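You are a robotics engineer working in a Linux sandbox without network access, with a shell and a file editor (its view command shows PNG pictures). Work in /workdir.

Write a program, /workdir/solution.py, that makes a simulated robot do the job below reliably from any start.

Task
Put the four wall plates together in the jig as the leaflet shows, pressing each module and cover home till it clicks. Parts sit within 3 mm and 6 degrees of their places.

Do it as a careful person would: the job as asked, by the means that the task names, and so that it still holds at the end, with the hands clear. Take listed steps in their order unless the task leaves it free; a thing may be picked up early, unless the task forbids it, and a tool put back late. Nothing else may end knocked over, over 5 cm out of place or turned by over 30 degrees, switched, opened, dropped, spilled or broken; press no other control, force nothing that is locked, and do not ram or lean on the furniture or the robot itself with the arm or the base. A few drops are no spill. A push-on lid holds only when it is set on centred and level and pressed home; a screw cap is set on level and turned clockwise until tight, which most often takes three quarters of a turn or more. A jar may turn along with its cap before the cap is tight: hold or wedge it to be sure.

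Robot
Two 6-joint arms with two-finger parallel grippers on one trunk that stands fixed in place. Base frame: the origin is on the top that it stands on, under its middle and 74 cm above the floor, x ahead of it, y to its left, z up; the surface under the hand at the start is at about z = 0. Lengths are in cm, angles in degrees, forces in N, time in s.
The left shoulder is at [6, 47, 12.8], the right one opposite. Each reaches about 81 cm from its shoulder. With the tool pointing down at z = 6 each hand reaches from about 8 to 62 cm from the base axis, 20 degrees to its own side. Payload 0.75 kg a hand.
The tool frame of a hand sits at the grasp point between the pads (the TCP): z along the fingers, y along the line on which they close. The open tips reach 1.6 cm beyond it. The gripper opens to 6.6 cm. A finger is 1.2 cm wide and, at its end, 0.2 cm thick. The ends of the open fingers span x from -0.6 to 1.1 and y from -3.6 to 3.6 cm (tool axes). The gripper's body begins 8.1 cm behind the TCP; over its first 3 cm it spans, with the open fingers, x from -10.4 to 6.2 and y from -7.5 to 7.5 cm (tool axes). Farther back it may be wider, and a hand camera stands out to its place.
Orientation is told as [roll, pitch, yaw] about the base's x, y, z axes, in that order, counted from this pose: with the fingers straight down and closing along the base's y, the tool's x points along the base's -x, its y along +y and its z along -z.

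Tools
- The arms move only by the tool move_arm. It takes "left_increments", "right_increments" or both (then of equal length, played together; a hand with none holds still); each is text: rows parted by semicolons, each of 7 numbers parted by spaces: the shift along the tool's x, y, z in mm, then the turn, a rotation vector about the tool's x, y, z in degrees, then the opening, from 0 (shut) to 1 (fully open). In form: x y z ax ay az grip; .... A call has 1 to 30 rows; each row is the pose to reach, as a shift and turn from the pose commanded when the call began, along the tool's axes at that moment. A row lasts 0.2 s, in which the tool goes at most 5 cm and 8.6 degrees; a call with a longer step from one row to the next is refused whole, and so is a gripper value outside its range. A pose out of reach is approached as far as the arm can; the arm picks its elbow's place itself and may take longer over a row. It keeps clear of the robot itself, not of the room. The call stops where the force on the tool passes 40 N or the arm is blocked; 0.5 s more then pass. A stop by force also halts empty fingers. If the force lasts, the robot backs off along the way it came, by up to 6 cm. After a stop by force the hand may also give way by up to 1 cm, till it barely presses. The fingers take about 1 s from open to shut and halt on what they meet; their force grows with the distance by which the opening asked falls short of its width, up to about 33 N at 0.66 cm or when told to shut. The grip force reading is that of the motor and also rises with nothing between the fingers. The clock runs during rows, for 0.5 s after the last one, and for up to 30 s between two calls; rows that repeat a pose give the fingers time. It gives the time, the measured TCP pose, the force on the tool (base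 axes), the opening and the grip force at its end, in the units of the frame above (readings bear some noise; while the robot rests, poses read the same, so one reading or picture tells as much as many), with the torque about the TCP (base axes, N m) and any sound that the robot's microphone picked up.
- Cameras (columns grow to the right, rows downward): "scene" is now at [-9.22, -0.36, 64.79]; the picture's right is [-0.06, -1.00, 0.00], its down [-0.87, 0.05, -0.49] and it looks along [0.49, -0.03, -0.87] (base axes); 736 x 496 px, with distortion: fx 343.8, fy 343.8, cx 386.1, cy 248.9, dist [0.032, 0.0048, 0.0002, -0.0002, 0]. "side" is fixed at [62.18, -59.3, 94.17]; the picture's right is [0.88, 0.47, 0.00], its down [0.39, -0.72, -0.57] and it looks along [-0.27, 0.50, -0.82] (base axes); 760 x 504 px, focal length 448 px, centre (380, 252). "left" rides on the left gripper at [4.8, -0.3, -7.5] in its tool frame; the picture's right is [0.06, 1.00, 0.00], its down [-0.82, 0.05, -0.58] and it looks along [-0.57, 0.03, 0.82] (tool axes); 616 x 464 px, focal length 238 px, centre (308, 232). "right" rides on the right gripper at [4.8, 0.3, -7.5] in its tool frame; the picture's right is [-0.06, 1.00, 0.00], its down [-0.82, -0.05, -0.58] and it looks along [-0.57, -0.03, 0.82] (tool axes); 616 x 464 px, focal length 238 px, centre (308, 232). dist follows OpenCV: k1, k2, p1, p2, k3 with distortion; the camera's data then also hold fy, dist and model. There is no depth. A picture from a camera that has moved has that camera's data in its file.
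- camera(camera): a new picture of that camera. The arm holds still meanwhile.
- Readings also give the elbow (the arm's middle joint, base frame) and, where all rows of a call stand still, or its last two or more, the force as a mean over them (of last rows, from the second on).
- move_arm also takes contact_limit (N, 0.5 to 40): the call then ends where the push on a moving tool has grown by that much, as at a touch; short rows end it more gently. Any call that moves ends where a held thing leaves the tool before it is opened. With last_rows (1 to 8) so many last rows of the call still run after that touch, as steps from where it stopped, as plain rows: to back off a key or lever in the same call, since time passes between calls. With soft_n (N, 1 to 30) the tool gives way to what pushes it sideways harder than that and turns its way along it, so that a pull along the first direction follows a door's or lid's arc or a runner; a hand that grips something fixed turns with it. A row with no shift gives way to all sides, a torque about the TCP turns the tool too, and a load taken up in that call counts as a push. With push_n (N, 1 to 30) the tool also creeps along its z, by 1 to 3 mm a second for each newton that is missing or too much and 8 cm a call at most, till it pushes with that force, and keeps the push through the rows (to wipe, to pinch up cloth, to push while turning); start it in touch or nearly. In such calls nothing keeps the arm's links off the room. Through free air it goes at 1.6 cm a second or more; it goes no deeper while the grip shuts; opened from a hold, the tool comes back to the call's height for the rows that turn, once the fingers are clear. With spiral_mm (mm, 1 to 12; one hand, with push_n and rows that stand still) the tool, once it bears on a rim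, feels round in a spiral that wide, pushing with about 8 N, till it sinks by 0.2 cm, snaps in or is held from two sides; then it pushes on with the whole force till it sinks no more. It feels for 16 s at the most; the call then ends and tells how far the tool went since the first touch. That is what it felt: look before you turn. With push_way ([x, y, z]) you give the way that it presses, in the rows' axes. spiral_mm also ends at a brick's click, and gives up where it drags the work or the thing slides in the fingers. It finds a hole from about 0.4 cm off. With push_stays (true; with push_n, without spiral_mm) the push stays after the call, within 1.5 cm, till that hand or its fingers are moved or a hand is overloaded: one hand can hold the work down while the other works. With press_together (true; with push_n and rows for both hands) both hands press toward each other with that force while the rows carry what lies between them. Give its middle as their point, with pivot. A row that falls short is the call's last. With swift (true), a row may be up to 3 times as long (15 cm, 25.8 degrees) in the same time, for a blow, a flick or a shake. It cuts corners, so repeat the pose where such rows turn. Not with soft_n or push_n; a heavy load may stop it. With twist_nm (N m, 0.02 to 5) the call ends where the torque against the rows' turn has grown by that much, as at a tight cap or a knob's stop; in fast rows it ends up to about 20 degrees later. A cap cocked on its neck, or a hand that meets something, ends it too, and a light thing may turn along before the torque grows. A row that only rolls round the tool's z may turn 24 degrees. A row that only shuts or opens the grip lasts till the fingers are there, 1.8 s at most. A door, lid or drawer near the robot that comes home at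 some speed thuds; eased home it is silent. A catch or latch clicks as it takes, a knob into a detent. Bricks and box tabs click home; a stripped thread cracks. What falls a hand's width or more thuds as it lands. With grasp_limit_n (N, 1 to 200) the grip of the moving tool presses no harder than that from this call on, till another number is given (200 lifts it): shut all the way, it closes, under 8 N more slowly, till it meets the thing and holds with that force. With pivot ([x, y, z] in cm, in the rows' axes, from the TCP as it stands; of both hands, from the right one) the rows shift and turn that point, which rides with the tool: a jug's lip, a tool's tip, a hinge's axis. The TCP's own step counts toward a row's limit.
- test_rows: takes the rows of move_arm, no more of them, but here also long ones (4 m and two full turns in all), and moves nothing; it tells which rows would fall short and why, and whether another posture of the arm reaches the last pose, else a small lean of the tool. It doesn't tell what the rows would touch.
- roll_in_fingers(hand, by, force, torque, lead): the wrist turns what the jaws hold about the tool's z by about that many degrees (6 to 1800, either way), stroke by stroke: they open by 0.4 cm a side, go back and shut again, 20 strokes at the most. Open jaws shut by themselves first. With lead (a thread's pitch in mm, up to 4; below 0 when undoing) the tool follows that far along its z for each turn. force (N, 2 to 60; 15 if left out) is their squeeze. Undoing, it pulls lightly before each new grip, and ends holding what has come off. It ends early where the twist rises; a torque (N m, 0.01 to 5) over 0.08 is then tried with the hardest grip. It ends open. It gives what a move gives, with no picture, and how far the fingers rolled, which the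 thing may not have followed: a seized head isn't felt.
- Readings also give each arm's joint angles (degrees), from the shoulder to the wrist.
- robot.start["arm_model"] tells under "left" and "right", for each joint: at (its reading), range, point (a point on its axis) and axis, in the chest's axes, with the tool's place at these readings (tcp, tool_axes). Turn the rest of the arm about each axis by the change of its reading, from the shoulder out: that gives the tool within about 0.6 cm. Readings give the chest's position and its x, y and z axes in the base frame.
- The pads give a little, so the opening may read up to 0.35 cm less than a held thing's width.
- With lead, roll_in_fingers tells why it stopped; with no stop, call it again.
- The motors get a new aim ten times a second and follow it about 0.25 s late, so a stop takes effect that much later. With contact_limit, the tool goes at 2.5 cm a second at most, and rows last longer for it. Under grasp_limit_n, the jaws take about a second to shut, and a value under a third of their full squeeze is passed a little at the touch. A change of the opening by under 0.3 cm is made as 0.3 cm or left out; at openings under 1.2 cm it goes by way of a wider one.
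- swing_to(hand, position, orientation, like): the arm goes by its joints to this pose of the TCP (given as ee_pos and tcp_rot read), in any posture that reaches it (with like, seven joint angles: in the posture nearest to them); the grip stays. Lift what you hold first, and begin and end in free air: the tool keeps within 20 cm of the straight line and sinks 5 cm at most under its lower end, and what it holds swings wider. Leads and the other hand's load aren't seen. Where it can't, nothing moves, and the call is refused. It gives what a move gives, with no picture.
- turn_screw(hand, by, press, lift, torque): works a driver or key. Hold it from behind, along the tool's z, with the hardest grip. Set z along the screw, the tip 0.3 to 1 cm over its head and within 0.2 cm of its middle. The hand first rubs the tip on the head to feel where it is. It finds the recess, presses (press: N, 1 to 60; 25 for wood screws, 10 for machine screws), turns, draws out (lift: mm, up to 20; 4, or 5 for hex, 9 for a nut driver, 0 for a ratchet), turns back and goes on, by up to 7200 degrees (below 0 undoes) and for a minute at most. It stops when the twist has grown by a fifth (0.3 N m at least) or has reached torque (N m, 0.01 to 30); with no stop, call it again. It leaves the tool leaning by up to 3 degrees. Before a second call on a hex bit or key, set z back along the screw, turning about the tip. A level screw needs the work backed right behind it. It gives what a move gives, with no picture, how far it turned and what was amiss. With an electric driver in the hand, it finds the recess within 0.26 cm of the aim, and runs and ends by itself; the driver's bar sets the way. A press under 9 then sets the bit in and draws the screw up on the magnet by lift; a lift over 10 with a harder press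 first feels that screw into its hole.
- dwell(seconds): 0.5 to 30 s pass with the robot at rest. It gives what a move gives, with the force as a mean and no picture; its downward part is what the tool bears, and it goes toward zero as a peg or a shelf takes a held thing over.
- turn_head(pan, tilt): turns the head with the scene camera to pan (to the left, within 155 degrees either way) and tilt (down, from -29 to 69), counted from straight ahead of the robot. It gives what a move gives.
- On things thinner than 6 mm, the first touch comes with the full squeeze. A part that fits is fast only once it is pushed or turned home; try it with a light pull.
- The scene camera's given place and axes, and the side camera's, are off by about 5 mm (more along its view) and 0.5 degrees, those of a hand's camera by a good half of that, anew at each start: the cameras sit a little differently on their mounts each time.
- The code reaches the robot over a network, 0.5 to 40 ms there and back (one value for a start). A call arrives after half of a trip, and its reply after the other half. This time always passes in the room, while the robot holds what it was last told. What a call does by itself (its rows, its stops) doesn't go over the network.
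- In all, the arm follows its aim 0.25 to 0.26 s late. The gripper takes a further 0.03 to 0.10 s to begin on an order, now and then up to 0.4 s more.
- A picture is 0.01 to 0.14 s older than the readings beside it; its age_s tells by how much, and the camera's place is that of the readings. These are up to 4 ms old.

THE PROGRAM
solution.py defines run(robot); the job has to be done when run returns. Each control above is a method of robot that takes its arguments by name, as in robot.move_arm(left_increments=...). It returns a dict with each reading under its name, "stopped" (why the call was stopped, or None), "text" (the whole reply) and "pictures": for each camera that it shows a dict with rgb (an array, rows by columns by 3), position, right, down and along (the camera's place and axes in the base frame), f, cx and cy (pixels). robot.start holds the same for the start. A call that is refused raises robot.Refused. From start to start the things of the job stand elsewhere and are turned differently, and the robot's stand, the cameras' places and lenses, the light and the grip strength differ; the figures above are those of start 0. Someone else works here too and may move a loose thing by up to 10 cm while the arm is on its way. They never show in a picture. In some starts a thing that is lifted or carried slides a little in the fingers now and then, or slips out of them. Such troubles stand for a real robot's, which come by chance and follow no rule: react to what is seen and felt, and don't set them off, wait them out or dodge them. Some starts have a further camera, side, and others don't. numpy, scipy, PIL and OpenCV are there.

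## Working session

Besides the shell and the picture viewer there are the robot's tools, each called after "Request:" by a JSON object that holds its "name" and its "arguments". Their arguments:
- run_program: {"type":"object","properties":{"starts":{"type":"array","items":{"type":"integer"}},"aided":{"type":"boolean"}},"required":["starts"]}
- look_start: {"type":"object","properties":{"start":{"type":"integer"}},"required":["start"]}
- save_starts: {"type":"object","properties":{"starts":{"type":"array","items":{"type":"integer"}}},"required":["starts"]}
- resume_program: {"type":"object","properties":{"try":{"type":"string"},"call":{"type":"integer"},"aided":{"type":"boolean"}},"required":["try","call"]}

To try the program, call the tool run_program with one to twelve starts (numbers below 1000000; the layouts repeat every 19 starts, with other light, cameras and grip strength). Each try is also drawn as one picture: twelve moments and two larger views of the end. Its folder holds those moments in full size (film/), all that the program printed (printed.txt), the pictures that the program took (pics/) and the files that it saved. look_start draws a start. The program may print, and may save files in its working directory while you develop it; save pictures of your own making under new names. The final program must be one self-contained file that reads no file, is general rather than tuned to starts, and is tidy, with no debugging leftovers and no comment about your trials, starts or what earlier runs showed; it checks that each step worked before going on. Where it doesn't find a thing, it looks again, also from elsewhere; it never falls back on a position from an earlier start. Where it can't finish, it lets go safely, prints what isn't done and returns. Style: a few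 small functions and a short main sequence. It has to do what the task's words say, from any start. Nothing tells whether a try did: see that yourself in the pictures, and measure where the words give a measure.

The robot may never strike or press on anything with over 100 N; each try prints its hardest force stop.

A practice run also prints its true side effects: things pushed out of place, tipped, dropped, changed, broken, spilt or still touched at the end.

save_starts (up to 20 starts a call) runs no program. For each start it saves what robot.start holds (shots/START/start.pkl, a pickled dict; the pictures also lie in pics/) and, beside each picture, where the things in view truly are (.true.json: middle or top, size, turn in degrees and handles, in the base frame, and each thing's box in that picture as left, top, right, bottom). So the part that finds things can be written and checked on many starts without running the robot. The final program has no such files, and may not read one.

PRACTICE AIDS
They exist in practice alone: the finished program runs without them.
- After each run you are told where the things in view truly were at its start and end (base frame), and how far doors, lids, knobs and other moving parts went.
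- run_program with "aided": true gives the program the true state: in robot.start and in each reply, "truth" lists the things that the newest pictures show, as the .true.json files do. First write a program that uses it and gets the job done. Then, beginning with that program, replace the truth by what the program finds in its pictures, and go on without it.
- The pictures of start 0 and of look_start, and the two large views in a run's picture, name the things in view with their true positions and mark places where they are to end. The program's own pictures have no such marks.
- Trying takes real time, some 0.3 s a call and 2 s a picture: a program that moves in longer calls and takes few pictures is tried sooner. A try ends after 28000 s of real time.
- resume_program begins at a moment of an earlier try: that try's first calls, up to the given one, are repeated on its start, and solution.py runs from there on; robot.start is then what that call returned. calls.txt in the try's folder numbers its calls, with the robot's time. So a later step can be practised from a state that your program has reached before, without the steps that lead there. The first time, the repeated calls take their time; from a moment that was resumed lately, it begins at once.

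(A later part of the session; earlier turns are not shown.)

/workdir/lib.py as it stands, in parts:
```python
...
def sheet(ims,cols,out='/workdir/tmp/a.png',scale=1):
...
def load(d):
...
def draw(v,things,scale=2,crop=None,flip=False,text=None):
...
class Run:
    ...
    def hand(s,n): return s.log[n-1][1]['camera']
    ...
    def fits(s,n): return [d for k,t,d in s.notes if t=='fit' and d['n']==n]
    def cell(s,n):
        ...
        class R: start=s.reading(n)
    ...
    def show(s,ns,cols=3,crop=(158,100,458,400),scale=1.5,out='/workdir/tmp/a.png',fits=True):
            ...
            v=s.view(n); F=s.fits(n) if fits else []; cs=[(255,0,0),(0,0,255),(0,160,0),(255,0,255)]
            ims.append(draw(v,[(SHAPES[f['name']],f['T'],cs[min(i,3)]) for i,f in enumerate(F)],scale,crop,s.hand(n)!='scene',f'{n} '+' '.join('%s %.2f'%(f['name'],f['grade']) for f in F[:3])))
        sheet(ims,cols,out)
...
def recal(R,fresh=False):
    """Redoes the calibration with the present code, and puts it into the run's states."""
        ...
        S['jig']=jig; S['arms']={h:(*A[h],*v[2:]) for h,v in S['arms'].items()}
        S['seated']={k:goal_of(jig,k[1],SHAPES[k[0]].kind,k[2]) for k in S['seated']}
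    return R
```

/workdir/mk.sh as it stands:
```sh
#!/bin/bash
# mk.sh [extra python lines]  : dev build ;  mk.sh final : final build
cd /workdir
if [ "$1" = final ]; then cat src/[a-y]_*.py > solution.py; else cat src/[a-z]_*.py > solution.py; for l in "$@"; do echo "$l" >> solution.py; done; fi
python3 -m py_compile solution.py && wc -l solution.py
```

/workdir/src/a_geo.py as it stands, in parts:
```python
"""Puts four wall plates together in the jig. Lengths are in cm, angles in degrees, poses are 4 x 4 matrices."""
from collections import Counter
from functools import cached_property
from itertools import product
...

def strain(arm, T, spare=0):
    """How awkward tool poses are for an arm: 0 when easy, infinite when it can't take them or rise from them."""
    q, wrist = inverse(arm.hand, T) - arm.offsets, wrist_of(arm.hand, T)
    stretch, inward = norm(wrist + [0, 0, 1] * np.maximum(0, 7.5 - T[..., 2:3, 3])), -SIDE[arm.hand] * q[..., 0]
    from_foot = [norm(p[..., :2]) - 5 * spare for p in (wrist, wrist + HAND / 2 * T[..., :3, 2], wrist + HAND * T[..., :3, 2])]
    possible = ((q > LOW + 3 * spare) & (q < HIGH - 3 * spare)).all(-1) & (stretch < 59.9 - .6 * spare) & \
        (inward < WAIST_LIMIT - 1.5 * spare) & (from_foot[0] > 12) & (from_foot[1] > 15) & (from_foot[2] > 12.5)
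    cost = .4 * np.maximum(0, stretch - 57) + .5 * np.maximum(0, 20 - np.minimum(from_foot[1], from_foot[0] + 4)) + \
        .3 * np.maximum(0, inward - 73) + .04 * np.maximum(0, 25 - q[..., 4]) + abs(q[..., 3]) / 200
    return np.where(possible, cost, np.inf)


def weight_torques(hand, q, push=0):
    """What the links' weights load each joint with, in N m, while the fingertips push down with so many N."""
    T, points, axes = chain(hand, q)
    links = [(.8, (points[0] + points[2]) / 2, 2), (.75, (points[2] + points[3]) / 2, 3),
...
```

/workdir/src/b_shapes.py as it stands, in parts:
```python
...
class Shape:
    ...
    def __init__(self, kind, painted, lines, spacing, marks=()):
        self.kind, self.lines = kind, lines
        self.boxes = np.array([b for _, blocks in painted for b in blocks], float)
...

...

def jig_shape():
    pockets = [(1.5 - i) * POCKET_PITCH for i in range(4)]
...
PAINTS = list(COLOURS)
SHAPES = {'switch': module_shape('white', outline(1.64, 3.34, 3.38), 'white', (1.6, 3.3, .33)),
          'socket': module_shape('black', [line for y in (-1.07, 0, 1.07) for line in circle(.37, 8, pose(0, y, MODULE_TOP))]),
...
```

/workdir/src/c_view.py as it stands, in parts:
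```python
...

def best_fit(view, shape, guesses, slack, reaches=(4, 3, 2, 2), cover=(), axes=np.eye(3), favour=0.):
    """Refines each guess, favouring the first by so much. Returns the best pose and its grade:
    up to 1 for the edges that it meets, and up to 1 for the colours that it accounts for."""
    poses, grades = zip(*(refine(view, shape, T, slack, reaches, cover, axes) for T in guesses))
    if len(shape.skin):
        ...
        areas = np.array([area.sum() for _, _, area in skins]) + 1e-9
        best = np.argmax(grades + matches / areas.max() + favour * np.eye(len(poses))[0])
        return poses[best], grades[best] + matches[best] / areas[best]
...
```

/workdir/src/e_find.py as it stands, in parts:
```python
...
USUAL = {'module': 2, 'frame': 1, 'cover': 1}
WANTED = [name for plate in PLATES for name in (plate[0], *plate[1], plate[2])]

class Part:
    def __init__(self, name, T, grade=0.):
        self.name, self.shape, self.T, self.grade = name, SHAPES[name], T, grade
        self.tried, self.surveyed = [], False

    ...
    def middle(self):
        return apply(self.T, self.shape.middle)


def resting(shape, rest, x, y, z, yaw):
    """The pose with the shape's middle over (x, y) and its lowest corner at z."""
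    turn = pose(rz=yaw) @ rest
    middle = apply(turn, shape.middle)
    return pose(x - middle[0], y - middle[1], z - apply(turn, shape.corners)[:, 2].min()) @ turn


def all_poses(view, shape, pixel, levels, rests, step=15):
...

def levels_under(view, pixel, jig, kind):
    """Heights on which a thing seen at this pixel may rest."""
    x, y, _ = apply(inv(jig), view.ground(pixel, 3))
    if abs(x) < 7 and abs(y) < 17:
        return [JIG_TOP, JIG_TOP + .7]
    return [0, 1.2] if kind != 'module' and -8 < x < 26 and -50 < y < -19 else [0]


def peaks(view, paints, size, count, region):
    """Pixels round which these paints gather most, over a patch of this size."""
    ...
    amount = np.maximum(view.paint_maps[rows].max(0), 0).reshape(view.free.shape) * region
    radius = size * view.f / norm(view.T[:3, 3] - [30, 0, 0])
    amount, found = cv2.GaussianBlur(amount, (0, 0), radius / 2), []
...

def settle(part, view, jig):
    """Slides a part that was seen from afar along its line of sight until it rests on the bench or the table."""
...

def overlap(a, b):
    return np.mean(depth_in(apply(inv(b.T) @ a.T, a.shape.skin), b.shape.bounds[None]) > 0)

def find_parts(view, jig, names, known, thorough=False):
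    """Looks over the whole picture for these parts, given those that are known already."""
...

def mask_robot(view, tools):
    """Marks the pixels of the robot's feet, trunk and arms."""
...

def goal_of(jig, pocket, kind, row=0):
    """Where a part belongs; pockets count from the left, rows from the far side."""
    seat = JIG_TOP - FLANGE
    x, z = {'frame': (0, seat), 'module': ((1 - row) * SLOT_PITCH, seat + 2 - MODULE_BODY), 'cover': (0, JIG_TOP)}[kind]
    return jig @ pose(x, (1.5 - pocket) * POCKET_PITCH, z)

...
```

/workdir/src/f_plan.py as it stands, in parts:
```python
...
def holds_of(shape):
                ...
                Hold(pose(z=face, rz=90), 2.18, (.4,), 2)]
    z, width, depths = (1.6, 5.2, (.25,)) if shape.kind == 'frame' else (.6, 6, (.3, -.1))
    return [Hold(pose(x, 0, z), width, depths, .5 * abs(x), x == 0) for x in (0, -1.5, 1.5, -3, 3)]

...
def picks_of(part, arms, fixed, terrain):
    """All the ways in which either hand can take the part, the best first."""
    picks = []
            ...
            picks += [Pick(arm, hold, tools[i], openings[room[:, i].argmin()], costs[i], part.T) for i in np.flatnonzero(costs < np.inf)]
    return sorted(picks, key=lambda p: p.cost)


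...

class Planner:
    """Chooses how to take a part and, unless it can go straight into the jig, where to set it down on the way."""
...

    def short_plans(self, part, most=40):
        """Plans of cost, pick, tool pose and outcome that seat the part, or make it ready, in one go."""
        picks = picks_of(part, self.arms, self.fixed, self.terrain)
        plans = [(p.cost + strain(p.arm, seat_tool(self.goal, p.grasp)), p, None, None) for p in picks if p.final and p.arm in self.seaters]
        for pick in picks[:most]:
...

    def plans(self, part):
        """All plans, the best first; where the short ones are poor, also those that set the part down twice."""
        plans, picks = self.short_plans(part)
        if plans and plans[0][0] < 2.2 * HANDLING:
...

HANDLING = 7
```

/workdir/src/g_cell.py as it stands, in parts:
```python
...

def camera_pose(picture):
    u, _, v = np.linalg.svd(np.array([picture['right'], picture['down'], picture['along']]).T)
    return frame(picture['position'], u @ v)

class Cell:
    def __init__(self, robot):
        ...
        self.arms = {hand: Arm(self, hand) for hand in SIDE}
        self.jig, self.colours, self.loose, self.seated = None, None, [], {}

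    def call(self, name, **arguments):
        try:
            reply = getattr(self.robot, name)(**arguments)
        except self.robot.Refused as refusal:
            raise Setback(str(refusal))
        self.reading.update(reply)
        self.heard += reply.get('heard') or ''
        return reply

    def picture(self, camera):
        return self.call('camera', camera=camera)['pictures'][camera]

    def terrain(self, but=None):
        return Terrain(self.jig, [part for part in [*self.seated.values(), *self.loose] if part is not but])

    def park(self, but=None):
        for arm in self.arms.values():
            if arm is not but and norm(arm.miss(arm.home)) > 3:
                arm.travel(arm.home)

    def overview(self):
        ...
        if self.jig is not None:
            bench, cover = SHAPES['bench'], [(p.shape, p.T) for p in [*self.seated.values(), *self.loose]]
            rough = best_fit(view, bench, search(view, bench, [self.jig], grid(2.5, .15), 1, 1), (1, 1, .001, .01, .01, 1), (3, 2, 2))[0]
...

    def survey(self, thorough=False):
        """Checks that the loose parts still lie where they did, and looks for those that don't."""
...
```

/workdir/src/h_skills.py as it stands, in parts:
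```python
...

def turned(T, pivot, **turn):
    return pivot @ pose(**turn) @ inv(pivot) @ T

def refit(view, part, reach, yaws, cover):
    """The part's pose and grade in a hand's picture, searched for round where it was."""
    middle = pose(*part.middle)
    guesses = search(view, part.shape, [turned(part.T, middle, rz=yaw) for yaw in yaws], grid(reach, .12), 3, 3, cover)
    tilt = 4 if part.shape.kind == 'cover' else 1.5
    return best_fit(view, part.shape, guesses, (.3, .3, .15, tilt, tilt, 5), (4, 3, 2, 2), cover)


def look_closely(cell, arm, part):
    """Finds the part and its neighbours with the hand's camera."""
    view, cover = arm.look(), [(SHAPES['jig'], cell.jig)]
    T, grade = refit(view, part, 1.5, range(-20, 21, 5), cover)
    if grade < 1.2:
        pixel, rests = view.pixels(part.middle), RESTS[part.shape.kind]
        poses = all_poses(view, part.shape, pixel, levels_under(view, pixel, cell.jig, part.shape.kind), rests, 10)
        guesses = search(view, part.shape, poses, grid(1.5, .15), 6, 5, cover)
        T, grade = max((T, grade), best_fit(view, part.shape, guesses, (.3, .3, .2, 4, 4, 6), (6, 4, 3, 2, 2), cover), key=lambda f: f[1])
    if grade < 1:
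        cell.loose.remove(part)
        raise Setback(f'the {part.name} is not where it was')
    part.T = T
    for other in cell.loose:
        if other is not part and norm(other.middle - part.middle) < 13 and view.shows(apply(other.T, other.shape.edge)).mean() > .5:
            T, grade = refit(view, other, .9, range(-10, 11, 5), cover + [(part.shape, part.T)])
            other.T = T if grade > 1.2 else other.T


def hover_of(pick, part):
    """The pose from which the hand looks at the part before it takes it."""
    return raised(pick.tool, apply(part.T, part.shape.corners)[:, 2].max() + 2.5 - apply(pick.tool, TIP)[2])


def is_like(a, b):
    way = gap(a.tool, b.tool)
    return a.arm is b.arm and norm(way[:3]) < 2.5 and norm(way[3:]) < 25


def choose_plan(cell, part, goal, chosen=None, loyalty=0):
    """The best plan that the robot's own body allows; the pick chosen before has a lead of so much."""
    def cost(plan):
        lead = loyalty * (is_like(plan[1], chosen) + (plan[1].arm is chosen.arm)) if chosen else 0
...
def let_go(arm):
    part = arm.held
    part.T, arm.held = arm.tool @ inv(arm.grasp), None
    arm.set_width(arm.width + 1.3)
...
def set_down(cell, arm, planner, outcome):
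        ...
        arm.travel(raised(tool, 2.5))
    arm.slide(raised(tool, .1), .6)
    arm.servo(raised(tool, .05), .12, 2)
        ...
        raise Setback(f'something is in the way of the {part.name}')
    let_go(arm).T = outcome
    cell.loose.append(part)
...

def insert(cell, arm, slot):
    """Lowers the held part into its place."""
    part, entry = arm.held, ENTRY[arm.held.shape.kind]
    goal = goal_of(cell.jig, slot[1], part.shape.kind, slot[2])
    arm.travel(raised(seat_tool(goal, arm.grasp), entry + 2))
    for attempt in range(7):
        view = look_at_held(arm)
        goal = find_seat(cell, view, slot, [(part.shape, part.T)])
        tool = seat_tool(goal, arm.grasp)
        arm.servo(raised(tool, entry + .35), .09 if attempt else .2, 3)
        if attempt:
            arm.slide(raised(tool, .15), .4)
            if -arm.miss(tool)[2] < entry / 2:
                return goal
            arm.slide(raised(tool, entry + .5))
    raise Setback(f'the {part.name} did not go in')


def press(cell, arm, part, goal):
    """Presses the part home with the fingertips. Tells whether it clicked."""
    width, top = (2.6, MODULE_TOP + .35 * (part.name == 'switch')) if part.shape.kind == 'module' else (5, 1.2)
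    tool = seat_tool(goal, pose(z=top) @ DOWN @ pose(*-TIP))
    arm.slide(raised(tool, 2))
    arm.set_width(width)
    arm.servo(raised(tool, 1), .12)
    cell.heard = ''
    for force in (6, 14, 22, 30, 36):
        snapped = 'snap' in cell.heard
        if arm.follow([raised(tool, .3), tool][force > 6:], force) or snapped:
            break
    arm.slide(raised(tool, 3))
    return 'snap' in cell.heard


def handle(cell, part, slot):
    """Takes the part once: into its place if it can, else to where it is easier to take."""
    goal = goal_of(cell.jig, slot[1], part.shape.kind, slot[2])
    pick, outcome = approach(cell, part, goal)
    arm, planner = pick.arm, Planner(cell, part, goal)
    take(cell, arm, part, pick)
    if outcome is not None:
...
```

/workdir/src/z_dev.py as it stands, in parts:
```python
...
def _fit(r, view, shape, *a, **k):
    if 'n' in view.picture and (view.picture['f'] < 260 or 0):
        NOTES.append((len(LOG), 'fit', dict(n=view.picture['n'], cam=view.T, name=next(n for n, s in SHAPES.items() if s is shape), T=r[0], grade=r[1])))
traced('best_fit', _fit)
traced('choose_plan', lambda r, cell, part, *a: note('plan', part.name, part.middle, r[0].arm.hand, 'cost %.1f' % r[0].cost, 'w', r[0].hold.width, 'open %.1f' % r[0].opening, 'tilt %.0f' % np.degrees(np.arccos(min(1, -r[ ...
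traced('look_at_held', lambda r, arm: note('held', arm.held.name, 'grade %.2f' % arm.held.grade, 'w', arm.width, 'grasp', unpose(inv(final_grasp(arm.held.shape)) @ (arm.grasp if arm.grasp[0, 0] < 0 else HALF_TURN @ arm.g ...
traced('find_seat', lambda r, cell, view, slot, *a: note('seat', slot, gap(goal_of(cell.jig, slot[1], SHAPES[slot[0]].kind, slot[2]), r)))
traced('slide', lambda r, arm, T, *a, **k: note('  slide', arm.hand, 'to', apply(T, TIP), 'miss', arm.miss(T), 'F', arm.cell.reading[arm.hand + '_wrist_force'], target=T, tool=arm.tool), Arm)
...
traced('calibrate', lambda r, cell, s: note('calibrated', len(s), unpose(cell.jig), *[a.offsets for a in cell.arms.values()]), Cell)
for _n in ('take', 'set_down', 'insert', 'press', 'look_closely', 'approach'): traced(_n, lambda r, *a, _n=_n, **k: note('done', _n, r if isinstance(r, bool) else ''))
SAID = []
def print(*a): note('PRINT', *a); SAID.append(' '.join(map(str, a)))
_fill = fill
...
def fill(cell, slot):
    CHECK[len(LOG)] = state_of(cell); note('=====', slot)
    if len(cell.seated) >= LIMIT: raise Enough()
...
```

```bash
cd /workdir && cp -r src /tmp/src_009 && python3 - <<'EOF'
from sub import *
# ---- shapes
sub('b',"self.kind, self.lines = kind, lines","self.kind, self.painted, self.lines, self.marks = kind, painted, lines, list(marks)")
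sub('b',"module_shape('white', outline(1.64, 3.34, 3.38), 'white'","module_shape('white', outline(1.64, 3.34, 3.38), 'white'")
sub('b','''def jig_shape():''','''def slot_of(row):
    """A module's place in its frame; rows count from the far side."""
    return np.array([(1 - row) * SLOT_PITCH, 0, 2 - MODULE_BODY])


def plate_shape(pocket, rows):
    """A frame with the modules of so many rows in it."""
    name, modules, _ = PLATES[pocket]
    parts = [(SHAPES[name], 0)] + [(SHAPES[modules[row]], slot_of(row)) for row in range(rows)]
    painted = [(paint, np.add(blocks, shift)) for shape, shift in parts for paint, blocks in shape.painted]
    return Shape('plate', painted, [np.add(line, shift) for shape, shift in parts for line in shape.lines + shape.marks], .25)


def jig_shape():''')
# ---- fits
between('c','def best_fit(','@@END@@' if False else '    poses, grades = zip(','''def best_fit(view, shape, guesses, slack, reaches=(4, 3, 2, 2), cover=(), axes=np.eye(3), doubt=lambda T: 0):
    """Refines each guess. Returns the best pose, counting the doubt about each, and its grade:
    up to 1 for the edges that it meets, and up to 1 for the colours that it accounts for."""
''')
sub('c',"+ favour * np.eye(len(poses))[0])","- [doubt(T) for T in poses])")
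sub('e','''    """Where a part belongs; pockets count from the left, rows from the far side."""
    seat = JIG_TOP - FLANGE
    x, z = {'frame': (0, seat), 'module': ((1 - row) * SLOT_PITCH, seat + 2 - MODULE_BODY), 'cover': (0, JIG_TOP)}[kind]
    return jig @ pose(x, (1.5 - pocket) * POCKET_PITCH, z)''','''    """Where a part belongs; pockets count from the left."""
    shift = {'frame': (0, 0, 0), 'module': slot_of(row), 'cover': (0, 0, 1.3)}[kind]
    return jig @ pose(0, (1.5 - pocket) * POCKET_PITCH, JIG_TOP - FLANGE) @ pose(*shift)''')
EOF
cat sub.py; sed -n '/^def best_fit/,$p' src/c_view.py
cat > /tmp/rc.py <<'EOF'
import sys; sys.path.insert(0,'/workdir')
from lib import *
for r in sys.argv[1:]: recal(Run(r),True)
EOF
python3 /tmp/rc.py 009_1901 009_1902 009_1904 009_1906 & python3 /tmp/rc.py 009_1907 009_1908 009_1909 009_1910; wait
```

```text
def sub(f,a,b):
    f='/workdir/src/'+next(x for x in __import__('os').listdir('/workdir/src') if x.startswith(f+'_')); s=open(f).read(); assert s.count(a)==1,(f,a,s.count(a)); open(f,'w').write(s.replace(a,b))
def between(f,a,b,new):
    f='/workdir/src/'+next(x for x in __import__('os').listdir('/workdir/src') if x.startswith(f+'_')); s=open(f).read(); i=s.index(a); j=s.index(b,i+1) if b else len(s); open(f,'w').write(s[:i]+new+s[j:])
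def best_fit(view, shape, guesses, slack, reaches=(4, 3, 2, 2), cover=(), axes=np.eye(3), doubt=lambda T: 0):
    """Refines each guess. Returns the best pose, counting the doubt about each, and its grade:
    up to 1 for the edges that it meets, and up to 1 for the colours that it accounts for."""
    poses, grades = zip(*(refine(view, shape, T, slack, reaches, cover, axes) for T in guesses))
    if len(shape.skin):
        skins = [view.skin_of(shape, T, cover) for T in poses]
        matches = [view.paint_maps[paint, view.index(view.pixels(points))] @ area for points, paint, area in skins]
        areas = np.array([area.sum() for _, _, area in skins]) + 1e-9
        best = np.argmax(grades + matches / areas.max() - [doubt(T) for T in poses])
        return poses[best], grades[best] + matches[best] / areas[best]
    return poses[np.argmax(grades)], max(grades)
```

```bash
cd /workdir && python3 - <<'EOF'
from sub import *
between('h','def find_seat(','def insert(','''def find_seat(cell, view, slot, part):
    """Where the slot's part belongs, as the hand's camera sees it past the part."""
    name, pocket, row = slot
    kind, cover = part.shape.kind, [(part.shape, part.T)]
    if kind == 'frame':
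        shape, T = SHAPES['jig'], cell.jig
        cover += [(p.shape, p.T) for p in cell.seated.values()]
    else:
        shape, T = plate_shape(pocket, 3 if kind == 'cover' else row), goal_of(cell.jig, pocket, 'frame')
    guesses = [T] + search(view, shape, [pose(z=z) @ T for z in (-.12, 0, .12)], grid(.6, .06), 3, 3, cover)
    found, grade = best_fit(view, shape, guesses, (.3, .3, .04, .3, .3, 1), cover=cover, doubt=lambda F: .2 * norm(gap(T, F)[:3]))
    if grade < .5:
        raise Setback(f'the place for the {name} is not seen')
    return found @ inv(T) @ goal_of(cell.jig, pocket, kind, row)


''')
between('h','def look_at_held(','def let_go(','''def look_at_held(arm):
    """Finds how the part sits in the fingers. Returns the picture."""
    part, tool = arm.held, arm.tool
    if arm.width < 1:
        arm.held = None
        raise Setback(f'the {part.name} slipped out')
    view, tips, expected, axes = arm.look(), tool @ pose(*TIP), tool @ inv(arm.grasp), tool[:3, :3]

    def doubt(T):
        slip = unpose(inv(tips) @ T @ inv(expected) @ tips)
        return .15 * norm(slip[:3]) + .012 * abs(slip[4])

    poses, shifts = [turned(expected, tips, ry=pitch) for pitch in range(-24, 25, 4)], grid(1.2, .08, axes[:, ::2].T)
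    guesses = [expected] + search(view, part.shape, [expected], shifts, 1) + search(view, part.shape, poses, shifts, 5)
    part.T, part.grade = best_fit(view, part.shape, guesses, (.15, .05, .15, 1, 2, 1), axes=axes, doubt=doubt)
    if part.grade < .8:
        raise Setback(f'the {part.name} is not seen in the fingers')
    arm.grasp = inv(part.T) @ tool
    return view


''')
EOF
cat > /tmp/f1.py <<'EOF'
import sys; sys.path.insert(0,'/workdir')
from lib import *
bf=best_fit; last=[]
def best_fit(*a,**k):
    r=bf(*a,**k); last[:]=[a[1],*r]; return r
import lib; lib.best_fit=best_fit
out=[]
for r in sys.argv[2:]:
    R0=Run(r); R=recal(Run(r))
    for i,(n,t,d) in enumerate(R.notes):
        if t.startswith('====='): slot=eval(t[6:])
        if t.startswith('seat') or 'SETBACK in find_seat' in t:
            f=R.fits(n)[0]; c=R.cell(n); arm=c.arms[R.hand(n)]; old=R0.cell(n).arms[R.hand(n)]
            arm.held=Part(f['name'],f['T']); arm.grasp=inv(f['T'])@old.tool@pose(z=-.15)
            try:
                v=look_at_held(arm); g=find_seat(c,v,slot,arm.held)
            except Setback as e: print(r,n,e); continue
            kind=arm.held.shape.kind; d=gap(goal_of(c.jig,slot[1],kind,slot[2]),g)
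            d[:3]=g[:3,3]-goal_of(c.jig,slot[1],kind,slot[2])[:3,3]
            out.append(dict(r=r,n=n,slot=slot,kind=kind,d=d,grade=last[2],hg=arm.held.grade,grasp=unpose(inv(final_grasp(arm.held.shape)) @ (arm.grasp if arm.grasp[0, 0] < 0 else HALF_TURN @ arm.grasp)),
               im=draw(v,[(arm.held.shape,arm.held.T),(last[0],last[1],(0,0,255))],1.4,(178,90,438,380),True,f'{r} {n} {last[2]:.2f}') if kind=='cover' else None))
pickle.dump(out,open(sys.argv[1],'wb'))
EOF
python3 /tmp/f1.py /tmp/f1a.pkl 009_1901 009_1902 009_1904 009_1907 & python3 /tmp/f1.py /tmp/f1b.pkl 009_1908 009_1909 009_1910; wait
cat > /tmp/f2.py <<'EOF'
import sys; sys.path.insert(0,'/workdir')
from lib import *
O=pickle.load(open('/tmp/f1a.pkl','rb'))+pickle.load(open('/tmp/f1b.pkl','rb'))
for kind in('frame','module','cover'):
    A=[o for o in O if o['kind']==kind]; D=np.array([o['d'] for o in A]); G=np.array([o['grasp'] for o in A])
    print(kind,len(A),'mean',D.mean(0),'sd',D.std(0),'max',abs(D).max(0),'grade',np.percentile([o['grade'] for o in A],[0,10,50]),'grasp',np.median(G,0))
    for o in A:
        if norm(o['d'][:2])>.33: print('   ',o['r'],o['n'],o['slot'],o['d'],'%.2f'%o['grade'])
    pairs=np.array([b['d']-a['d'] for a,b in zip(A,A[1:]) if a['r']==b['r'] and a['slot']==b['slot']]); print('  pairs',pairs.mean(0),pairs.std(0))
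C=[o for o in O if o['kind']=='cover']; C.sort(key=lambda o:o['grade']); sheet([o['im'] for o in C[:5]+C[5::12][:5]],5)
EOF
python3 /tmp/f2.py
```

```text
frame 60 mean [-0.02  0.    0.01  0.01  0.02 -0.01] sd [0.08 0.06 0.06 0.09 0.04 0.11] max [0.23 0.32 0.13 0.24 0.15 0.38] grade [0.66 0.81 0.89] grasp [ 0.11  0.   -0.09  0.01 -0.04 -0.05]
    009_1901 188 ('purple', 3, 0) [-0.19  0.32  0.11  0.04  0.01  0.32] 0.82
  pairs [ 0.01 -0.02 -0.02 -0.01  0.01 -0.02] [0.06 0.08 0.06 0.09 0.05 0.12]
module 158 mean [ 0.04 -0.01 -0.04 -0.01  0.04 -0.04] sd [0.07 0.07 0.04 0.02 0.05 0.21] max [0.22 0.16 0.14 0.07 0.13 0.79] grade [1.22 1.52 1.72] grasp [ 0.13  0.   -0.04 -0.08 -1.01 -0.04]
  pairs [ 0.   -0.   -0.   -0.    0.    0.01] [0.02 0.02 0.04 0.01 0.03 0.09]
cover 73 mean [ 0.08 -0.01 -0.04 -0.    0.06  0.05] sd [0.08 0.05 0.06 0.03 0.05 0.29] max [0.22 0.13 0.13 0.08 0.16 0.76] grade [0.89 0.96 1.26] grasp [ 0.07  0.   -0.04  0.01 -0.27 -0.03]
  pairs [-0.    0.   -0.    0.   -0.01 -0.  ] [0.05 0.03 0.07 0.04 0.08 0.2 ]
```

View /workdir/tmp/a.png

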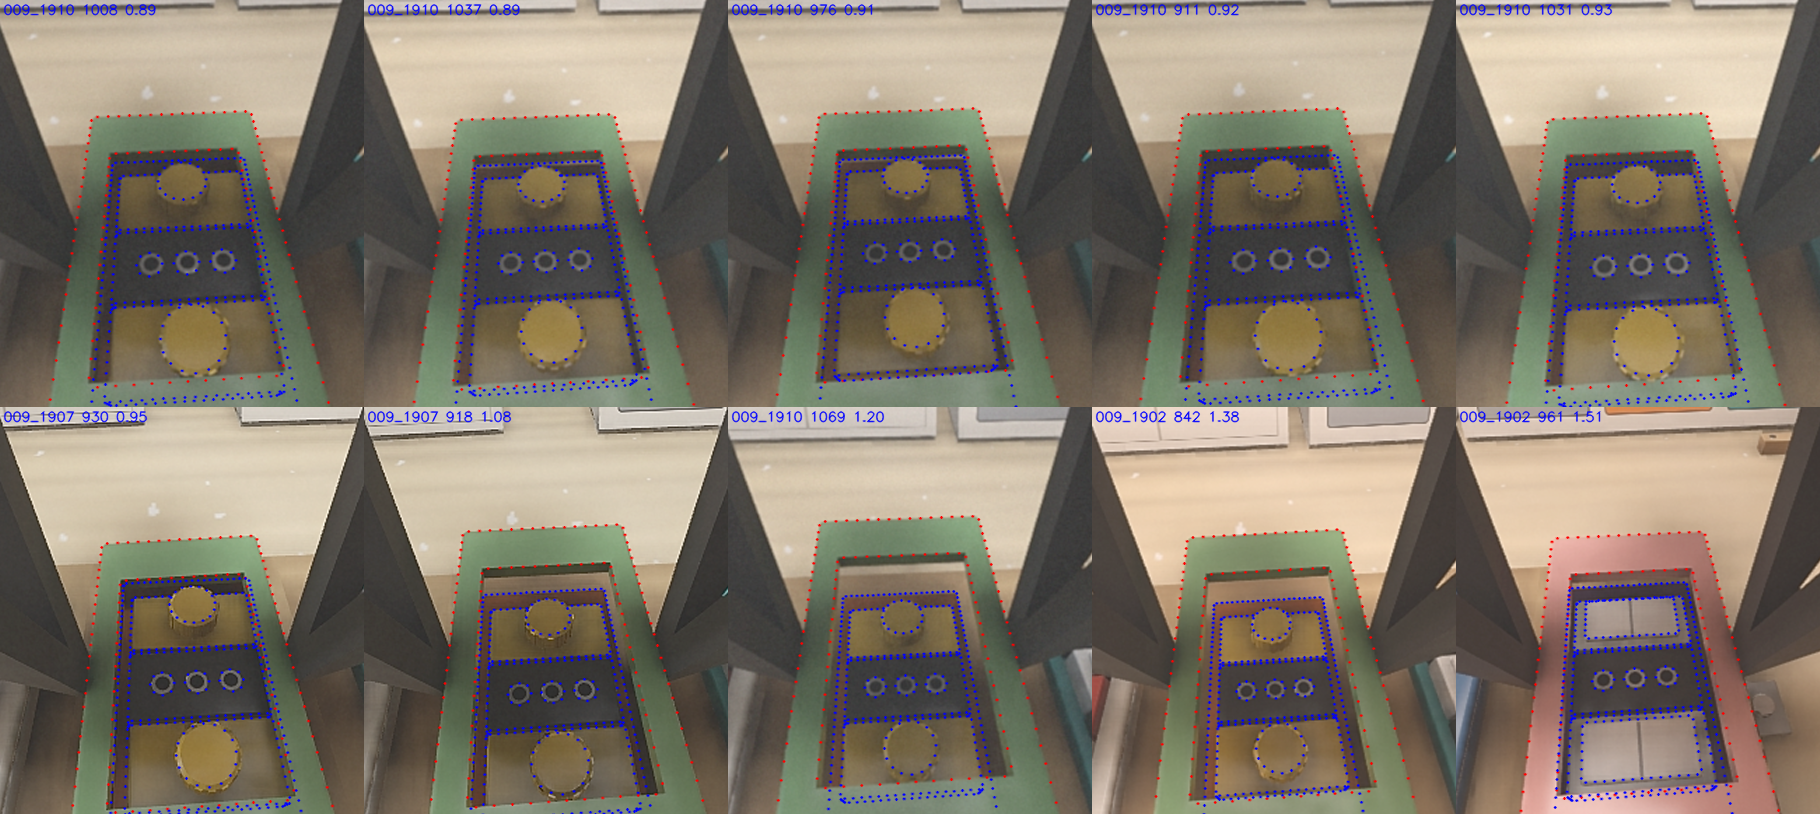

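```bash
cd /workdir && python3 - <<'EOF'
from sub import *
# ---- geometry
between('a','def strain(','def weight_torques(','''def strain(arm, T, spare=0):
    """How awkward tool poses are for an arm: 0 when easy, infinite when it can't take them or rise from them."""
    q, wrist = inverse(arm.hand, T) - arm.offsets, wrist_of(arm.hand, T)
    stretch, inward = norm(wrist + [0, 0, 1] * np.maximum(0, 7.5 - T[..., 2:3, 3])), -SIDE[arm.hand] * q[..., 0]
    pitch, roll, bend = np.radians([q[..., 1] + q[..., 2], q[..., 3], q[..., 4]])
    outward, aside = np.sin(pitch) * np.cos(bend) + np.cos(pitch) * np.sin(bend) * np.cos(roll), np.sin(bend) * np.sin(roll)
    from_foot = [np.hypot(norm(wrist[..., :2]) + k * outward, k * aside) - 2 * spare for k in (0, HAND / 2, HAND)]
    possible = ((q > LOW + 3 * spare) & (q < HIGH - 3 * spare)).all(-1) & (stretch < 59.9 - .6 * spare) & \\
        (inward < WAIST_LIMIT - 1.5 * spare) & (from_foot[0] > 15) & (from_foot[1] > 18.6) & (from_foot[2] > 12.5 + 3 * spare)
    cost = .4 * np.maximum(0, stretch - 57) + np.maximum(0, 20.5 - from_foot[1]) + .3 * np.maximum(0, inward - 73) + \\
        .04 * np.maximum(0, 25 - q[..., 4]) + abs(q[..., 3]) / 200
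    return np.where(possible, cost, np.inf)


''')
# ---- finding
sub('e',"self.tried, self.surveyed = [], False","self.surveyed = False")
sub('e','''WANTED = [''','''LEANS = [pose()] + [pose(rz=way) @ pose(rx=angle) @ pose(rz=-way) for angle in (12, 25) for way in range(0, 360, 45)]
WANTED = [''')
between('e','def levels_under(','def peaks(','''def levels_under(view, pixel, jig, kind):
    """Heights on which a thing seen at this pixel may rest."""
    x, y, _ = apply(inv(jig), view.ground(pixel, 3))
    if abs(x) < 7 and abs(y) < 17:
        return [JIG_TOP, JIG_TOP + .8, JIG_TOP + 1.8]
    return [0, 1.2] if kind != 'module' and -8 < x < 26 and -50 < y < -19 else [0]


''')
sub('e',"norm(view.T[:3, 3] - [30, 0, 0])","norm(view.T[:3, 3] - view.ground(view.centre, 0))")
between('e','def settle(','def overlap(','''def settle(part, view, terrain):
    """Slides a part that was seen from afar along its line of sight until it rests on what is under it."""
    ray = view.T[:3, 3] - part.middle
    for rise in np.arange(-1.5, 3, .1):
        T = pose(*ray * rise / ray[2]) @ part.T
        heights = terrain.above(apply(T, part.shape.skin)[:, None], 0)
        if apply(T, part.shape.skin)[:, 2].min() > -.05 and np.mean(heights < -.15) < .02:
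            part.T = T
            return


''')
between('e','def find_parts(','def mask_robot(','''def find_parts(cell, view, names, thorough=False):
    """Looks over the whole picture for these parts, besides those that are known already."""
    rows, columns = view.free.shape
    spots = view.ground(np.stack(np.meshgrid(np.arange(columns), np.arange(rows)), -1), 1.5)
    region = (spots[..., 0] > 2) & (spots[..., 0] < cell.jig[0, 3] + 22.5) & (abs(spots[..., 1]) < 80) & \\
        (np.hypot(spots[..., 0] - 6, abs(spots[..., 1]) - 47) > 9)
    cover, names, found = cell.fixtures(), list(names), []
    for part in cell.known:
        view.explain(part.shape, part.T)

    def accept(candidates):
        for part in sorted(candidates, key=lambda p: cell.distrust(p) - p.grade):
            part.grade = best_fit(view, part.shape, [part.T], [.01] * 6, (2,), cover)[1] - cell.distrust(part)
            if part.name in names and part.grade > .75 and all(overlap(part, p) < .25 for p in cell.loose + found):
                names.remove(part.name)
                found.append(part)
                view.explain(part.shape, part.T)
                if part.shape.kind == 'cover' or part.bottom > 2:
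                    settle(part, view, Terrain(cell.jig, cell.seated.values()))

    def candidates(name, paints, size, count):
        kind = SHAPES[name].kind
        return [fit_at(view, name, pixel, cell.jig, RESTS[kind][:None if thorough else USUAL[kind]], cover)
                for pixel in peaks(view, paints, size, count, region)]

    for name in [n for n in names if SHAPES[n].kind != 'module']:
        accept(candidates(name, [name], 5, 5 if name in ('grey', 'white') else 1 + thorough))
    for name, paints in (('bell', ['red']), ('dimmer', ['yellow']), ('switch', ['white']), ('socket', ['black', 'body'])):
        if name in names:
            accept(candidates(name, paints, 2, names.count(name) + 4))
    return found


''')
sub('e','''        return apply(self.T, self.shape.middle)
''','''        return apply(self.T, self.shape.middle)

    @property
    def bottom(self):
        return apply(self.T, self.shape.corners)[:, 2].min()

    @property
    def top(self):
        return apply(self.T, self.shape.corners)[:, 2].max()
''')
# ---- planning
sub('f','''    z, width, depths = (1.6, 5.2, (.25,)) if shape.kind == 'frame' else (.6, 6, (.3, -.1))
    return [Hold(pose(x, 0, z), width, depths, .5 * abs(x), x == 0) for x in (0, -1.5, 1.5, -3, 3)]''','''    z, width, depths, end, wall = (1.6, 5.2, (.3,), 4.9, 1.59) if shape.kind == 'frame' else (.6, 6, (.35, -.1), 5.5, 1.95)
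    return [Hold(pose(x, 0, z), width, depths, .5 * abs(x), x == 0) for x in (0, -1.5, 1.5, -3, 3)] + \\
        [Hold(pose(way * (end - wall / 2), 0, z, rz=90), wall, depths[:1], 4) for way in (1, -1)]''')
sub('f','''    """All the ways in which either hand can take the part, the best first."""''','''    """All the ways in which either hand can take the part."""''')
sub('f',"    return sorted(picks, key=lambda p: p.cost)\n","    return picks\n")
sub('f','''    def short_plans(self, part, most=40):
        """Plans of cost, pick, tool pose and outcome that seat the part, or make it ready, in one go."""
        picks = picks_of(part, self.arms, self.fixed, self.terrain)
''','''    def short_plans(self, part, most, bias=lambda pick: 0):
        """Plans of cost, pick, tool pose and outcome that seat the part, or make it ready, in one go."""
        picks = picks_of(part, self.arms, self.fixed, self.terrain)
        for pick in picks:
            pick.cost += bias(pick)
        picks = sorted((p for p in picks if p.cost < np.inf), key=lambda p: p.cost)
''')
sub('f','''    def plans(self, part):
        """All plans, the best first; where the short ones are poor, also those that set the part down twice."""
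        plans, picks = self.short_plans(part)''','''    def plans(self, part, bias):
        """All plans, the best first; where the short ones are poor, also those that set the part down twice."""
        plans, picks = self.short_plans(part, 40, bias)''')
sub('f','''


HANDLING = 7
''','\n')
sub('f','''class Planner:''','''HANDLING = 7        # the cost of setting a part down and taking it again


class Planner:''')
# ---- cell
sub('g','''        self.jig, self.colours, self.loose, self.seated = None, None, [], {}
''','''        self.jig, self.colours, self.loose, self.seated = None, None, [], {}
        self.ghosts, self.tried = [], []        # sightings and picks that came to nothing

    @property
    def known(self):
        return [*self.seated.values(), *self.loose]

    @property
    def missing(self):
        return Counter(WANTED) - Counter(part.name for part in self.known)

    def fixtures(self):
        return [(SHAPES['jig'], self.jig)] + [(part.shape, part.T) for part in self.seated.values()]

    def forget(self, part):
        self.loose.remove(part)
        self.ghosts.append(part)

    def distrust(self, part):
        return .25 * sum(ghost.name == part.name and norm(ghost.middle - part.middle) < 2.5 for ghost in self.ghosts)
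''')
sub('g',"[part for part in [*self.seated.values(), *self.loose] if part is not but]","[part for part in self.known if part is not but]")
sub('g',"for p in [*self.seated.values(), *self.loose]]","for p in self.known]")
between('g','    def survey(',None,'''    def survey(self):
        """Checks that the loose parts still lie where they did, and looks for those that don't."""
        self.park()
        view = self.overview()
        before, self.colours = view.colours if self.colours is None else self.colours, view.colours
        changed = cv2.GaussianBlur(norm((view.colours - before) * [1, 2, 2]), (0, 0), 1) > .17
        view.paint_maps += .3 * changed.ravel()

        def is_there(part):
            still = changed[view.silhouette(apply(part.T, part.shape.corners).reshape(-1, 8, 3))].mean() < .15
            return (still and part.surveyed) or \\
                best_fit(view, part.shape, [part.T], (.15, .15, .02, 1, 1, 2), (2, 2), self.fixtures())[1] > 1

        self.loose = [part for part in self.loose if is_there(part)]
        self.loose += find_parts(self, view, self.missing.elements())
        for part in self.loose:
            part.surveyed = True
        return view

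    def hand_views(self):
        """Pictures of the table from each hand's camera in turn."""
        for arm, (x, y, yaw) in product(self.arms.values(), SEARCH_OUTLOOKS):
            self.park(but=arm)
            arm.grip = 1.
            arm.travel(pose(x, SIDE[arm.hand] * y, 18, rz=SIDE[arm.hand] * yaw) @ DOWN)
            yield arm.look()

    def locate(self, name):
        """The loose parts of this name. Where one is missing it looks again, also from elsewhere."""
        views = itertools.chain([self.survey()], self.hand_views())
        while self.missing[name] and (view := next(views, None)):
            self.loose += find_parts(self, view, [name] * self.missing[name], thorough=True)
        if self.missing[name]:
            self.ghosts = []
        return [part for part in self.loose if part.name == name]
''')
sub('g','''

def camera_pose(''','''# Where it looks from for a part that the head's camera does not show: x, y, yaw.
SEARCH_OUTLOOKS = [(22, 12, 0), (28, 38, 0), (42, 14, -160)]


def camera_pose(''')
sub('a','''from collections import Counter
''','''import itertools
from collections import Counter
''')
EOF
python3 --version
```

```text
Python 3.13.15
```

```bash
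cd /workdir && python3 - <<'EOF'
from sub import *
sub('e',"all(overlap(part, p) < .25 for p in cell.loose + found)","all(overlap(part, p) < .25 for p in others + found)")
sub('e','''    for part in cell.known:
        view.explain''','''    others = cell.loose + [part for part in cell.seated.values() if part.shape.kind != 'frame']
    for part in cell.known:
        view.explain''')
between('h','ENTRY = ','def turned(','''# Heights over its seat: where a part begins to go in, and the most that it stands proud before it is pressed.
ENTRY = {'frame': FLANGE, 'module': MODULE_BODY, 'cover': 1.1}
PROUD = {'frame': .45, 'module': 1.3, 'cover': .5}


''')
between('h','def refit(','def look_at_held(','''def refit(view, part, reach, yaws, cover):
    """The part's pose and grade in a hand's picture, searched for round where it was."""
    middle, ray = pose(*part.middle), view.T[:3, 3] - part.middle
    flat = part.shape.kind != 'cover' and part.bottom < .3
    poses = [pose(*ray * rise / ray[2]) @ turned(part.T, middle, rz=yaw) for yaw in yaws for rise in ((0,) if flat else (-.5, 0, .5))]
    guesses = search(view, part.shape, poses, grid(reach, .12), 3 if flat else 5, 3, cover)
    return best_fit(view, part.shape, guesses, (.3, .3, .1, 1.5, 1.5, 5) if flat else (.3, .3, .3, 4, 4, 5), (5, 4, 3, 2, 2), cover)


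def hunt(view, part, leans, levels, cover):
    """The part's pose and grade in a hand's picture, whichever way it lies near where it was."""
    rests = [lean @ rest for rest in RESTS[part.shape.kind] for lean in leans]
    poses = all_poses(view, part.shape, view.pixels(part.middle), levels, rests, 15 if part.shape.kind == 'module' else 10)
    guesses = search(view, part.shape, poses, grid(2, .2), 16, 5, cover)
    T, _ = best_fit(view, part.shape, guesses, (.4, .4, .5, 7, 7, 7), (7, 5, 4, 3, 2, 2), cover)
    return best_fit(view, part.shape, [T], (.3, .3, .3, 4, 4, 4), cover=cover)


def look_closely(cell, arm, part):
    """Finds the part and its neighbours with the hand's camera."""
    view, cover = arm.look(), cell.fixtures()
    for seated in cell.seated.values():
        view.explain(seated.shape, seated.T)
    T, grade = refit(view, part, 1.5, range(-20, 21, 5), cover)
    highest = part.top - cell.terrain(but=part).above(part.middle[None] * [1, 1, 0] + [0, 0, part.top], 4)
    for leans in (LEANS[:1], LEANS):
        if grade < 1.45 or cell.tried:
            found = hunt(view, part, leans, np.arange(0, min(highest, 4.2) + .3, 1.2), cover)
            T, grade = found if found[1] > grade + .05 else (T, grade)
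    if grade < 1:
        cell.forget(part)
        raise Setback(f'the {part.name} is not where it was')
    part.T = T
    for other in cell.loose:
        if other is not part and norm(other.middle - part.middle) < 13 and view.shows(apply(other.T, other.shape.edge)).mean() > .5:
            T, grade = refit(view, other, .9, range(-10, 11, 5), cover + [(part.shape, part.T)])
            other.T = T if grade > 1.2 else other.T


def hover_of(pick, part):
    """The pose from which the hand looks at the part before it takes it."""
    return raised(pick.tool, part.top + 2.5 - apply(pick.tool, TIP)[2])


def is_like(a, b, angle=25):
    if a.arm is not b.arm or norm(a.tool[:3, 3] - b.tool[:3, 3]) > angle / 10:
        return False
    return norm(gap(a.tool, b.tool)[3:]) < angle


def choose_plan(cell, part, goal, chosen=None, loyalty=0):
    """The best plan that the robot's own body allows; the pick chosen before has a lead of so much."""
    planner, barred = Planner(cell, part, goal), []

    def bias(pick):
        lead = loyalty * (is_like(pick, chosen) + (pick.arm is chosen.arm)) if chosen else 0
        return np.inf if any(is_like(pick, b, 8) for b in barred) else 4 * sum(is_like(pick, t) for t in cell.tried) - lead

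    while len(barred) < 16 and (plans := planner.plans(part, bias)):
        _, pick, _, outcome = plans[0]
        if not pick.arm.meets_itself(pick.arm.route(hover_of(pick, part), cell.terrain()) + [pick.tool]):
            return pick, outcome
        barred.append(pick)
    cell.forget(part)
    raise Setback(f'no hand can take the {part.name}')


def approach(cell, part, goal):
    """Brings a hand over the part and looks. Returns the pick, and where to set the part down, if anywhere."""
    pick, outcome = choose_plan(cell, part, goal)
    for loyalty in (1, 3, 10, None):
        cell.park(but=pick.arm)
        pick.arm.grip = 1.
        pick.arm.travel(hover_of(pick, part))
        if loyalty is None:
            break
        look_closely(cell, pick.arm, part)
        chosen, (pick, outcome) = pick, choose_plan(cell, part, goal, pick, loyalty)
        if is_like(pick, chosen):
            break
    return pick, outcome


def take(cell, arm, part, pick):
    """Grips the part and lifts it."""
    cell.tried.append(pick)
    arm.grip = pick.opening / 6.6
    arm.servo(raised(hover_of(pick, part), -1.7), .15)
    arm.slide(pick.tool, .8)
    arm.servo(pick.tool, .2, 2)
    if norm(arm.miss(pick.tool)) > .6:
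        raise Setback(f'the fingers did not get round the {part.name}')
    arm.grasp = inv(part.T) @ pick.tool @ pose(*(inv(pick.tool) @ arm.tool)[:3, 3] * [1, 0, 1])
    arm.set_width(0)
    if abs(arm.width + .1 - pick.hold.width) > .45:
        cell.forget(part)
        raise Setback(f'the fingers missed the {part.name}')
    arm.held = part
    cell.loose.remove(part)
    if arm.slide(raised(arm.tool, 3.5), 1):
        raise Setback(f'the {part.name} did not come up')
    look_at_held(arm)
    cell.tried = []


''')
sub('h','''def look_at_held(arm):''','''def look_at_held(arm, cover=()):''')
sub('h','''search(view, part.shape, [expected], shifts, 1) + search(view, part.shape, poses, shifts, 5)''','''search(view, part.shape, [expected], shifts, 1, 3, cover) + search(view, part.shape, poses, shifts, 5, 3, cover)''')
sub('h','''(.15, .05, .15, 1, 2, 1), axes=axes, doubt=doubt)''','''(.15, .05, .15, 1, 2, 1), (4, 3, 2, 2), cover, axes, doubt)''')
sub('h','''    part.T, arm.held = arm.tool @ inv(arm.grasp), None''','''    part.T, part.surveyed, arm.held = arm.tool @ inv(arm.grasp), False, None''')
between('h','''    arm.slide(raised(tool, .1), .6)''','''    let_go(arm).T = outcome''','''    arm.slide(tool, .6)
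    arm.servo(tool, .15, 1)
    if arm.miss(tool)[2] < -.9:
        raise Setback(f'something is in the way of the {part.name}')
''')
between('h','def insert(',None,'''def insert(cell, arm, slot):
    """Lowers the held part into its place. Returns that place as it was seen."""
    part, kind = arm.held, arm.held.shape.kind
    arm.travel(raised(seat_tool(goal_of(cell.jig, *slot), arm.grasp), ENTRY[kind] + 2))
    for attempt in range(7):
        goal = find_seat(cell, look_at_held(arm), slot, part)
        tool = seat_tool(goal, arm.grasp)
        arm.servo(raised(tool, ENTRY[kind] + .35), .09 if attempt else .2, 3)
        if attempt:
            arm.slide(raised(tool, .05), .4)
            look_at_held(arm, cell.fixtures())
            if part.top - Part(part.name, goal).top < PROUD[kind]:
                return goal
            arm.slide(raised(tool, ENTRY[kind] + 1))
    raise Setback(f'the {part.name} did not go in')


def press(cell, arm, part, goal):
    """Presses the part with the fingertips, ever harder until it clicks."""
    width, top = (2.6, MODULE_TOP + .35 * (part.name == 'switch')) if part.shape.kind == 'module' else (5, 1.2)
    tool = seat_tool(goal, pose(z=top) @ DOWN @ pose(*-TIP))
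    arm.slide(raised(tool, 2))
    arm.set_width(width)
    arm.servo(raised(tool, 1), .12)
    for force in (8, 22, 29, 35):
        if arm.follow([raised(tool, .3), tool][force > 8:], force) or 'snap' in cell.heard:
            return


def handle(cell, part, slot):
    """Takes the part once: into its place if it can, else to where it is easier to take."""
    goal = goal_of(cell.jig, *slot)
    pick, outcome = approach(cell, part, goal)
    arm, planner = pick.arm, Planner(cell, part, goal)
    take(cell, arm, part, pick)
    if outcome is not None:
        return set_down(cell, arm, planner, outcome)
    cell.heard = ''
    seen = insert(cell, arm, slot)
    cell.loose.append(let_go(arm))
    if part.shape.kind != 'frame':
        press(cell, arm, part, seen)
    arm.slide(raised(seat_tool(seen, final_grasp(part.shape)), 4))
    if part.shape.kind == 'frame' or 'snap' in cell.heard:
        cell.loose.remove(part)
        part.T, cell.seated[slot] = goal, part


def free_hand(cell, arm):
    """Sets down what the hand holds, if need be right where it is, and takes the hand up."""
    if arm.held and arm.width > 1:
        try:
            arm.slide(raised(arm.tool, 3))
            return set_down(cell, arm, Planner(cell, arm.held, arm.tool), None)
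        except Setback:
            if arm.held:
                height = cell.terrain().above(apply(arm.tool @ inv(arm.grasp), arm.held.shape.skin), .2)
                arm.slide(raised(arm.tool, -max(height - .2, 0)), .6)
    arm.held = None
    if norm(arm.miss(arm.home)) > 3:
        arm.set_width(max(arm.width + 1, arm.grip * 6.6))
        arm.slide(raised(arm.tool, 4))


def fill(cell, slot):
    """Gets one part home, beginning afresh with a look at the table after each setback."""
    name, goal, part = slot[0], goal_of(cell.jig, *slot), None
    for attempt in range(14):
        try:
            if part is None:
                for arm in cell.arms.values() if attempt else ():
                    free_hand(cell, arm)
                parts = cell.locate(name)
                if not parts:
                    raise Setback(f'no {name} is in sight')
                part = min(parts, key=lambda p: norm(p.middle - goal[:3, 3]) + 100 * cell.distrust(p) - 20 * (p.bottom > 1.5))
            handle(cell, part, slot)
            if slot in cell.seated:
                return
        except Setback as setback:
            print(f'Trying again: {setback}.')
            part = None
    raise Setback(f'the {name} could not be fitted')


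def withdraw(cell):
    """Leaves both hands empty and clear of the work."""
    for arm in cell.arms.values() if cell.jig is not None else ():
        try:
            free_hand(cell, arm)
            cell.park(but=next(other for other in cell.arms.values() if other is not arm))
        except Setback as setback:
            print(f'The {arm.hand} hand could not withdraw: {setback}.')


def run(robot):
    cell = Cell(robot)
    try:
        cell.prepare()
        for slot in steps():
            if slot not in cell.seated:
                fill(cell, slot)
    except Setback as setback:
        print(f'Giving up: {setback}.')
    withdraw(cell)
    undone = [f'{name} {SHAPES[name].kind} in pocket {pocket + 1}' for name, pocket, row in steps() if (name, pocket, row) not in cell.seated]
    print('Not done: ' + ', '.join(undone) + '.' if undone else 'All four wall plates are together.')
''')
between('e','def goal_of(',None,'''def goal_of(jig, name, pocket, row=0):
    """Where a part belongs; pockets count from the left."""
    shift = {'frame': (0, 0, 0), 'module': slot_of(row), 'cover': (0, 0, 1.3)}[SHAPES[name].kind]
    return jig @ pose(0, (1.5 - pocket) * POCKET_PITCH, JIG_TOP - FLANGE) @ pose(*shift)


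def steps():
    """Name, pocket and row of each part in the leaflet's order: frames, modules row by row, covers."""
    return [(plate[0], i, 0) for i, plate in enumerate(PLATES)] + \\
        [(plate[1][row], i, row) for row in range(3) for i, plate in enumerate(PLATES)] + \\
        [(plate[2], i, 0) for i, plate in enumerate(PLATES)]
''')
sub('h',"goal_of(cell.jig, pocket, 'frame')","goal_of(cell.jig, PLATES[pocket][0], pocket)")
sub('h',"goal_of(cell.jig, pocket, kind, row)","goal_of(cell.jig, *slot)")
sub('h',"    highest = part.top - cell.terrain(but=part).above(part.middle[None] * [1, 1, 0] + [0, 0, part.top], 4)\n","    highest = -cell.terrain(but=part).above(part.middle[None] * [1, 1, 0], 4)\n")
sub('z',"gap(goal_of(cell.jig, slot[1], SHAPES[slot[0]].kind, slot[2]), r)","gap(goal_of(cell.jig, *slot), r)")
sub('z',"name=next(n for n, s in SHAPES.items() if s is shape)","name=next((n for n, s in SHAPES.items() if s is shape), None) or SLOT[0]")
sub('z',"    CHECK[len(LOG)] = state_of(cell); note('=====', slot)","    CHECK[len(LOG)] = state_of(cell); note('=====', slot); SLOT[:] = [(slot[1], 3 if SHAPES[slot[0]].kind == 'cover' else slot[2])]")
sub('z',"SAID = []","SAID, SLOT = [], []")
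sub('z',"traced('look_at_held', lambda r, arm: note('held', arm.held.name,","traced('look_at_held', lambda r, arm, *a: note('held', arm.held.name, 'top %.2f' % arm.held.top,")
sub('z',"'look_closely', 'approach')","'look_closely', 'approach', 'free_hand')")
sub('z',"SAID = [], []" if False else "def print(*a):","traced('hunt', lambda r, view, part, leans, *a: note('hunt', len(leans), unpose(r[0]), 'grade %.2f' % r[1]))\ndef print(*a):")
EOF
sed -i "s/goal_of(jig,k\[1\],SHAPES\[k\[0\]\].kind,k\[2\])/goal_of(jig,*k)/; s/\[(SHAPES\[f\['name'\]\],f\['T'\]/[(SHAPES[f['name']] if f['name'] in SHAPES else plate_shape(*f['name']),f['T']/" lib.py && ./mk.sh
```

```text
1585 solution.py
```

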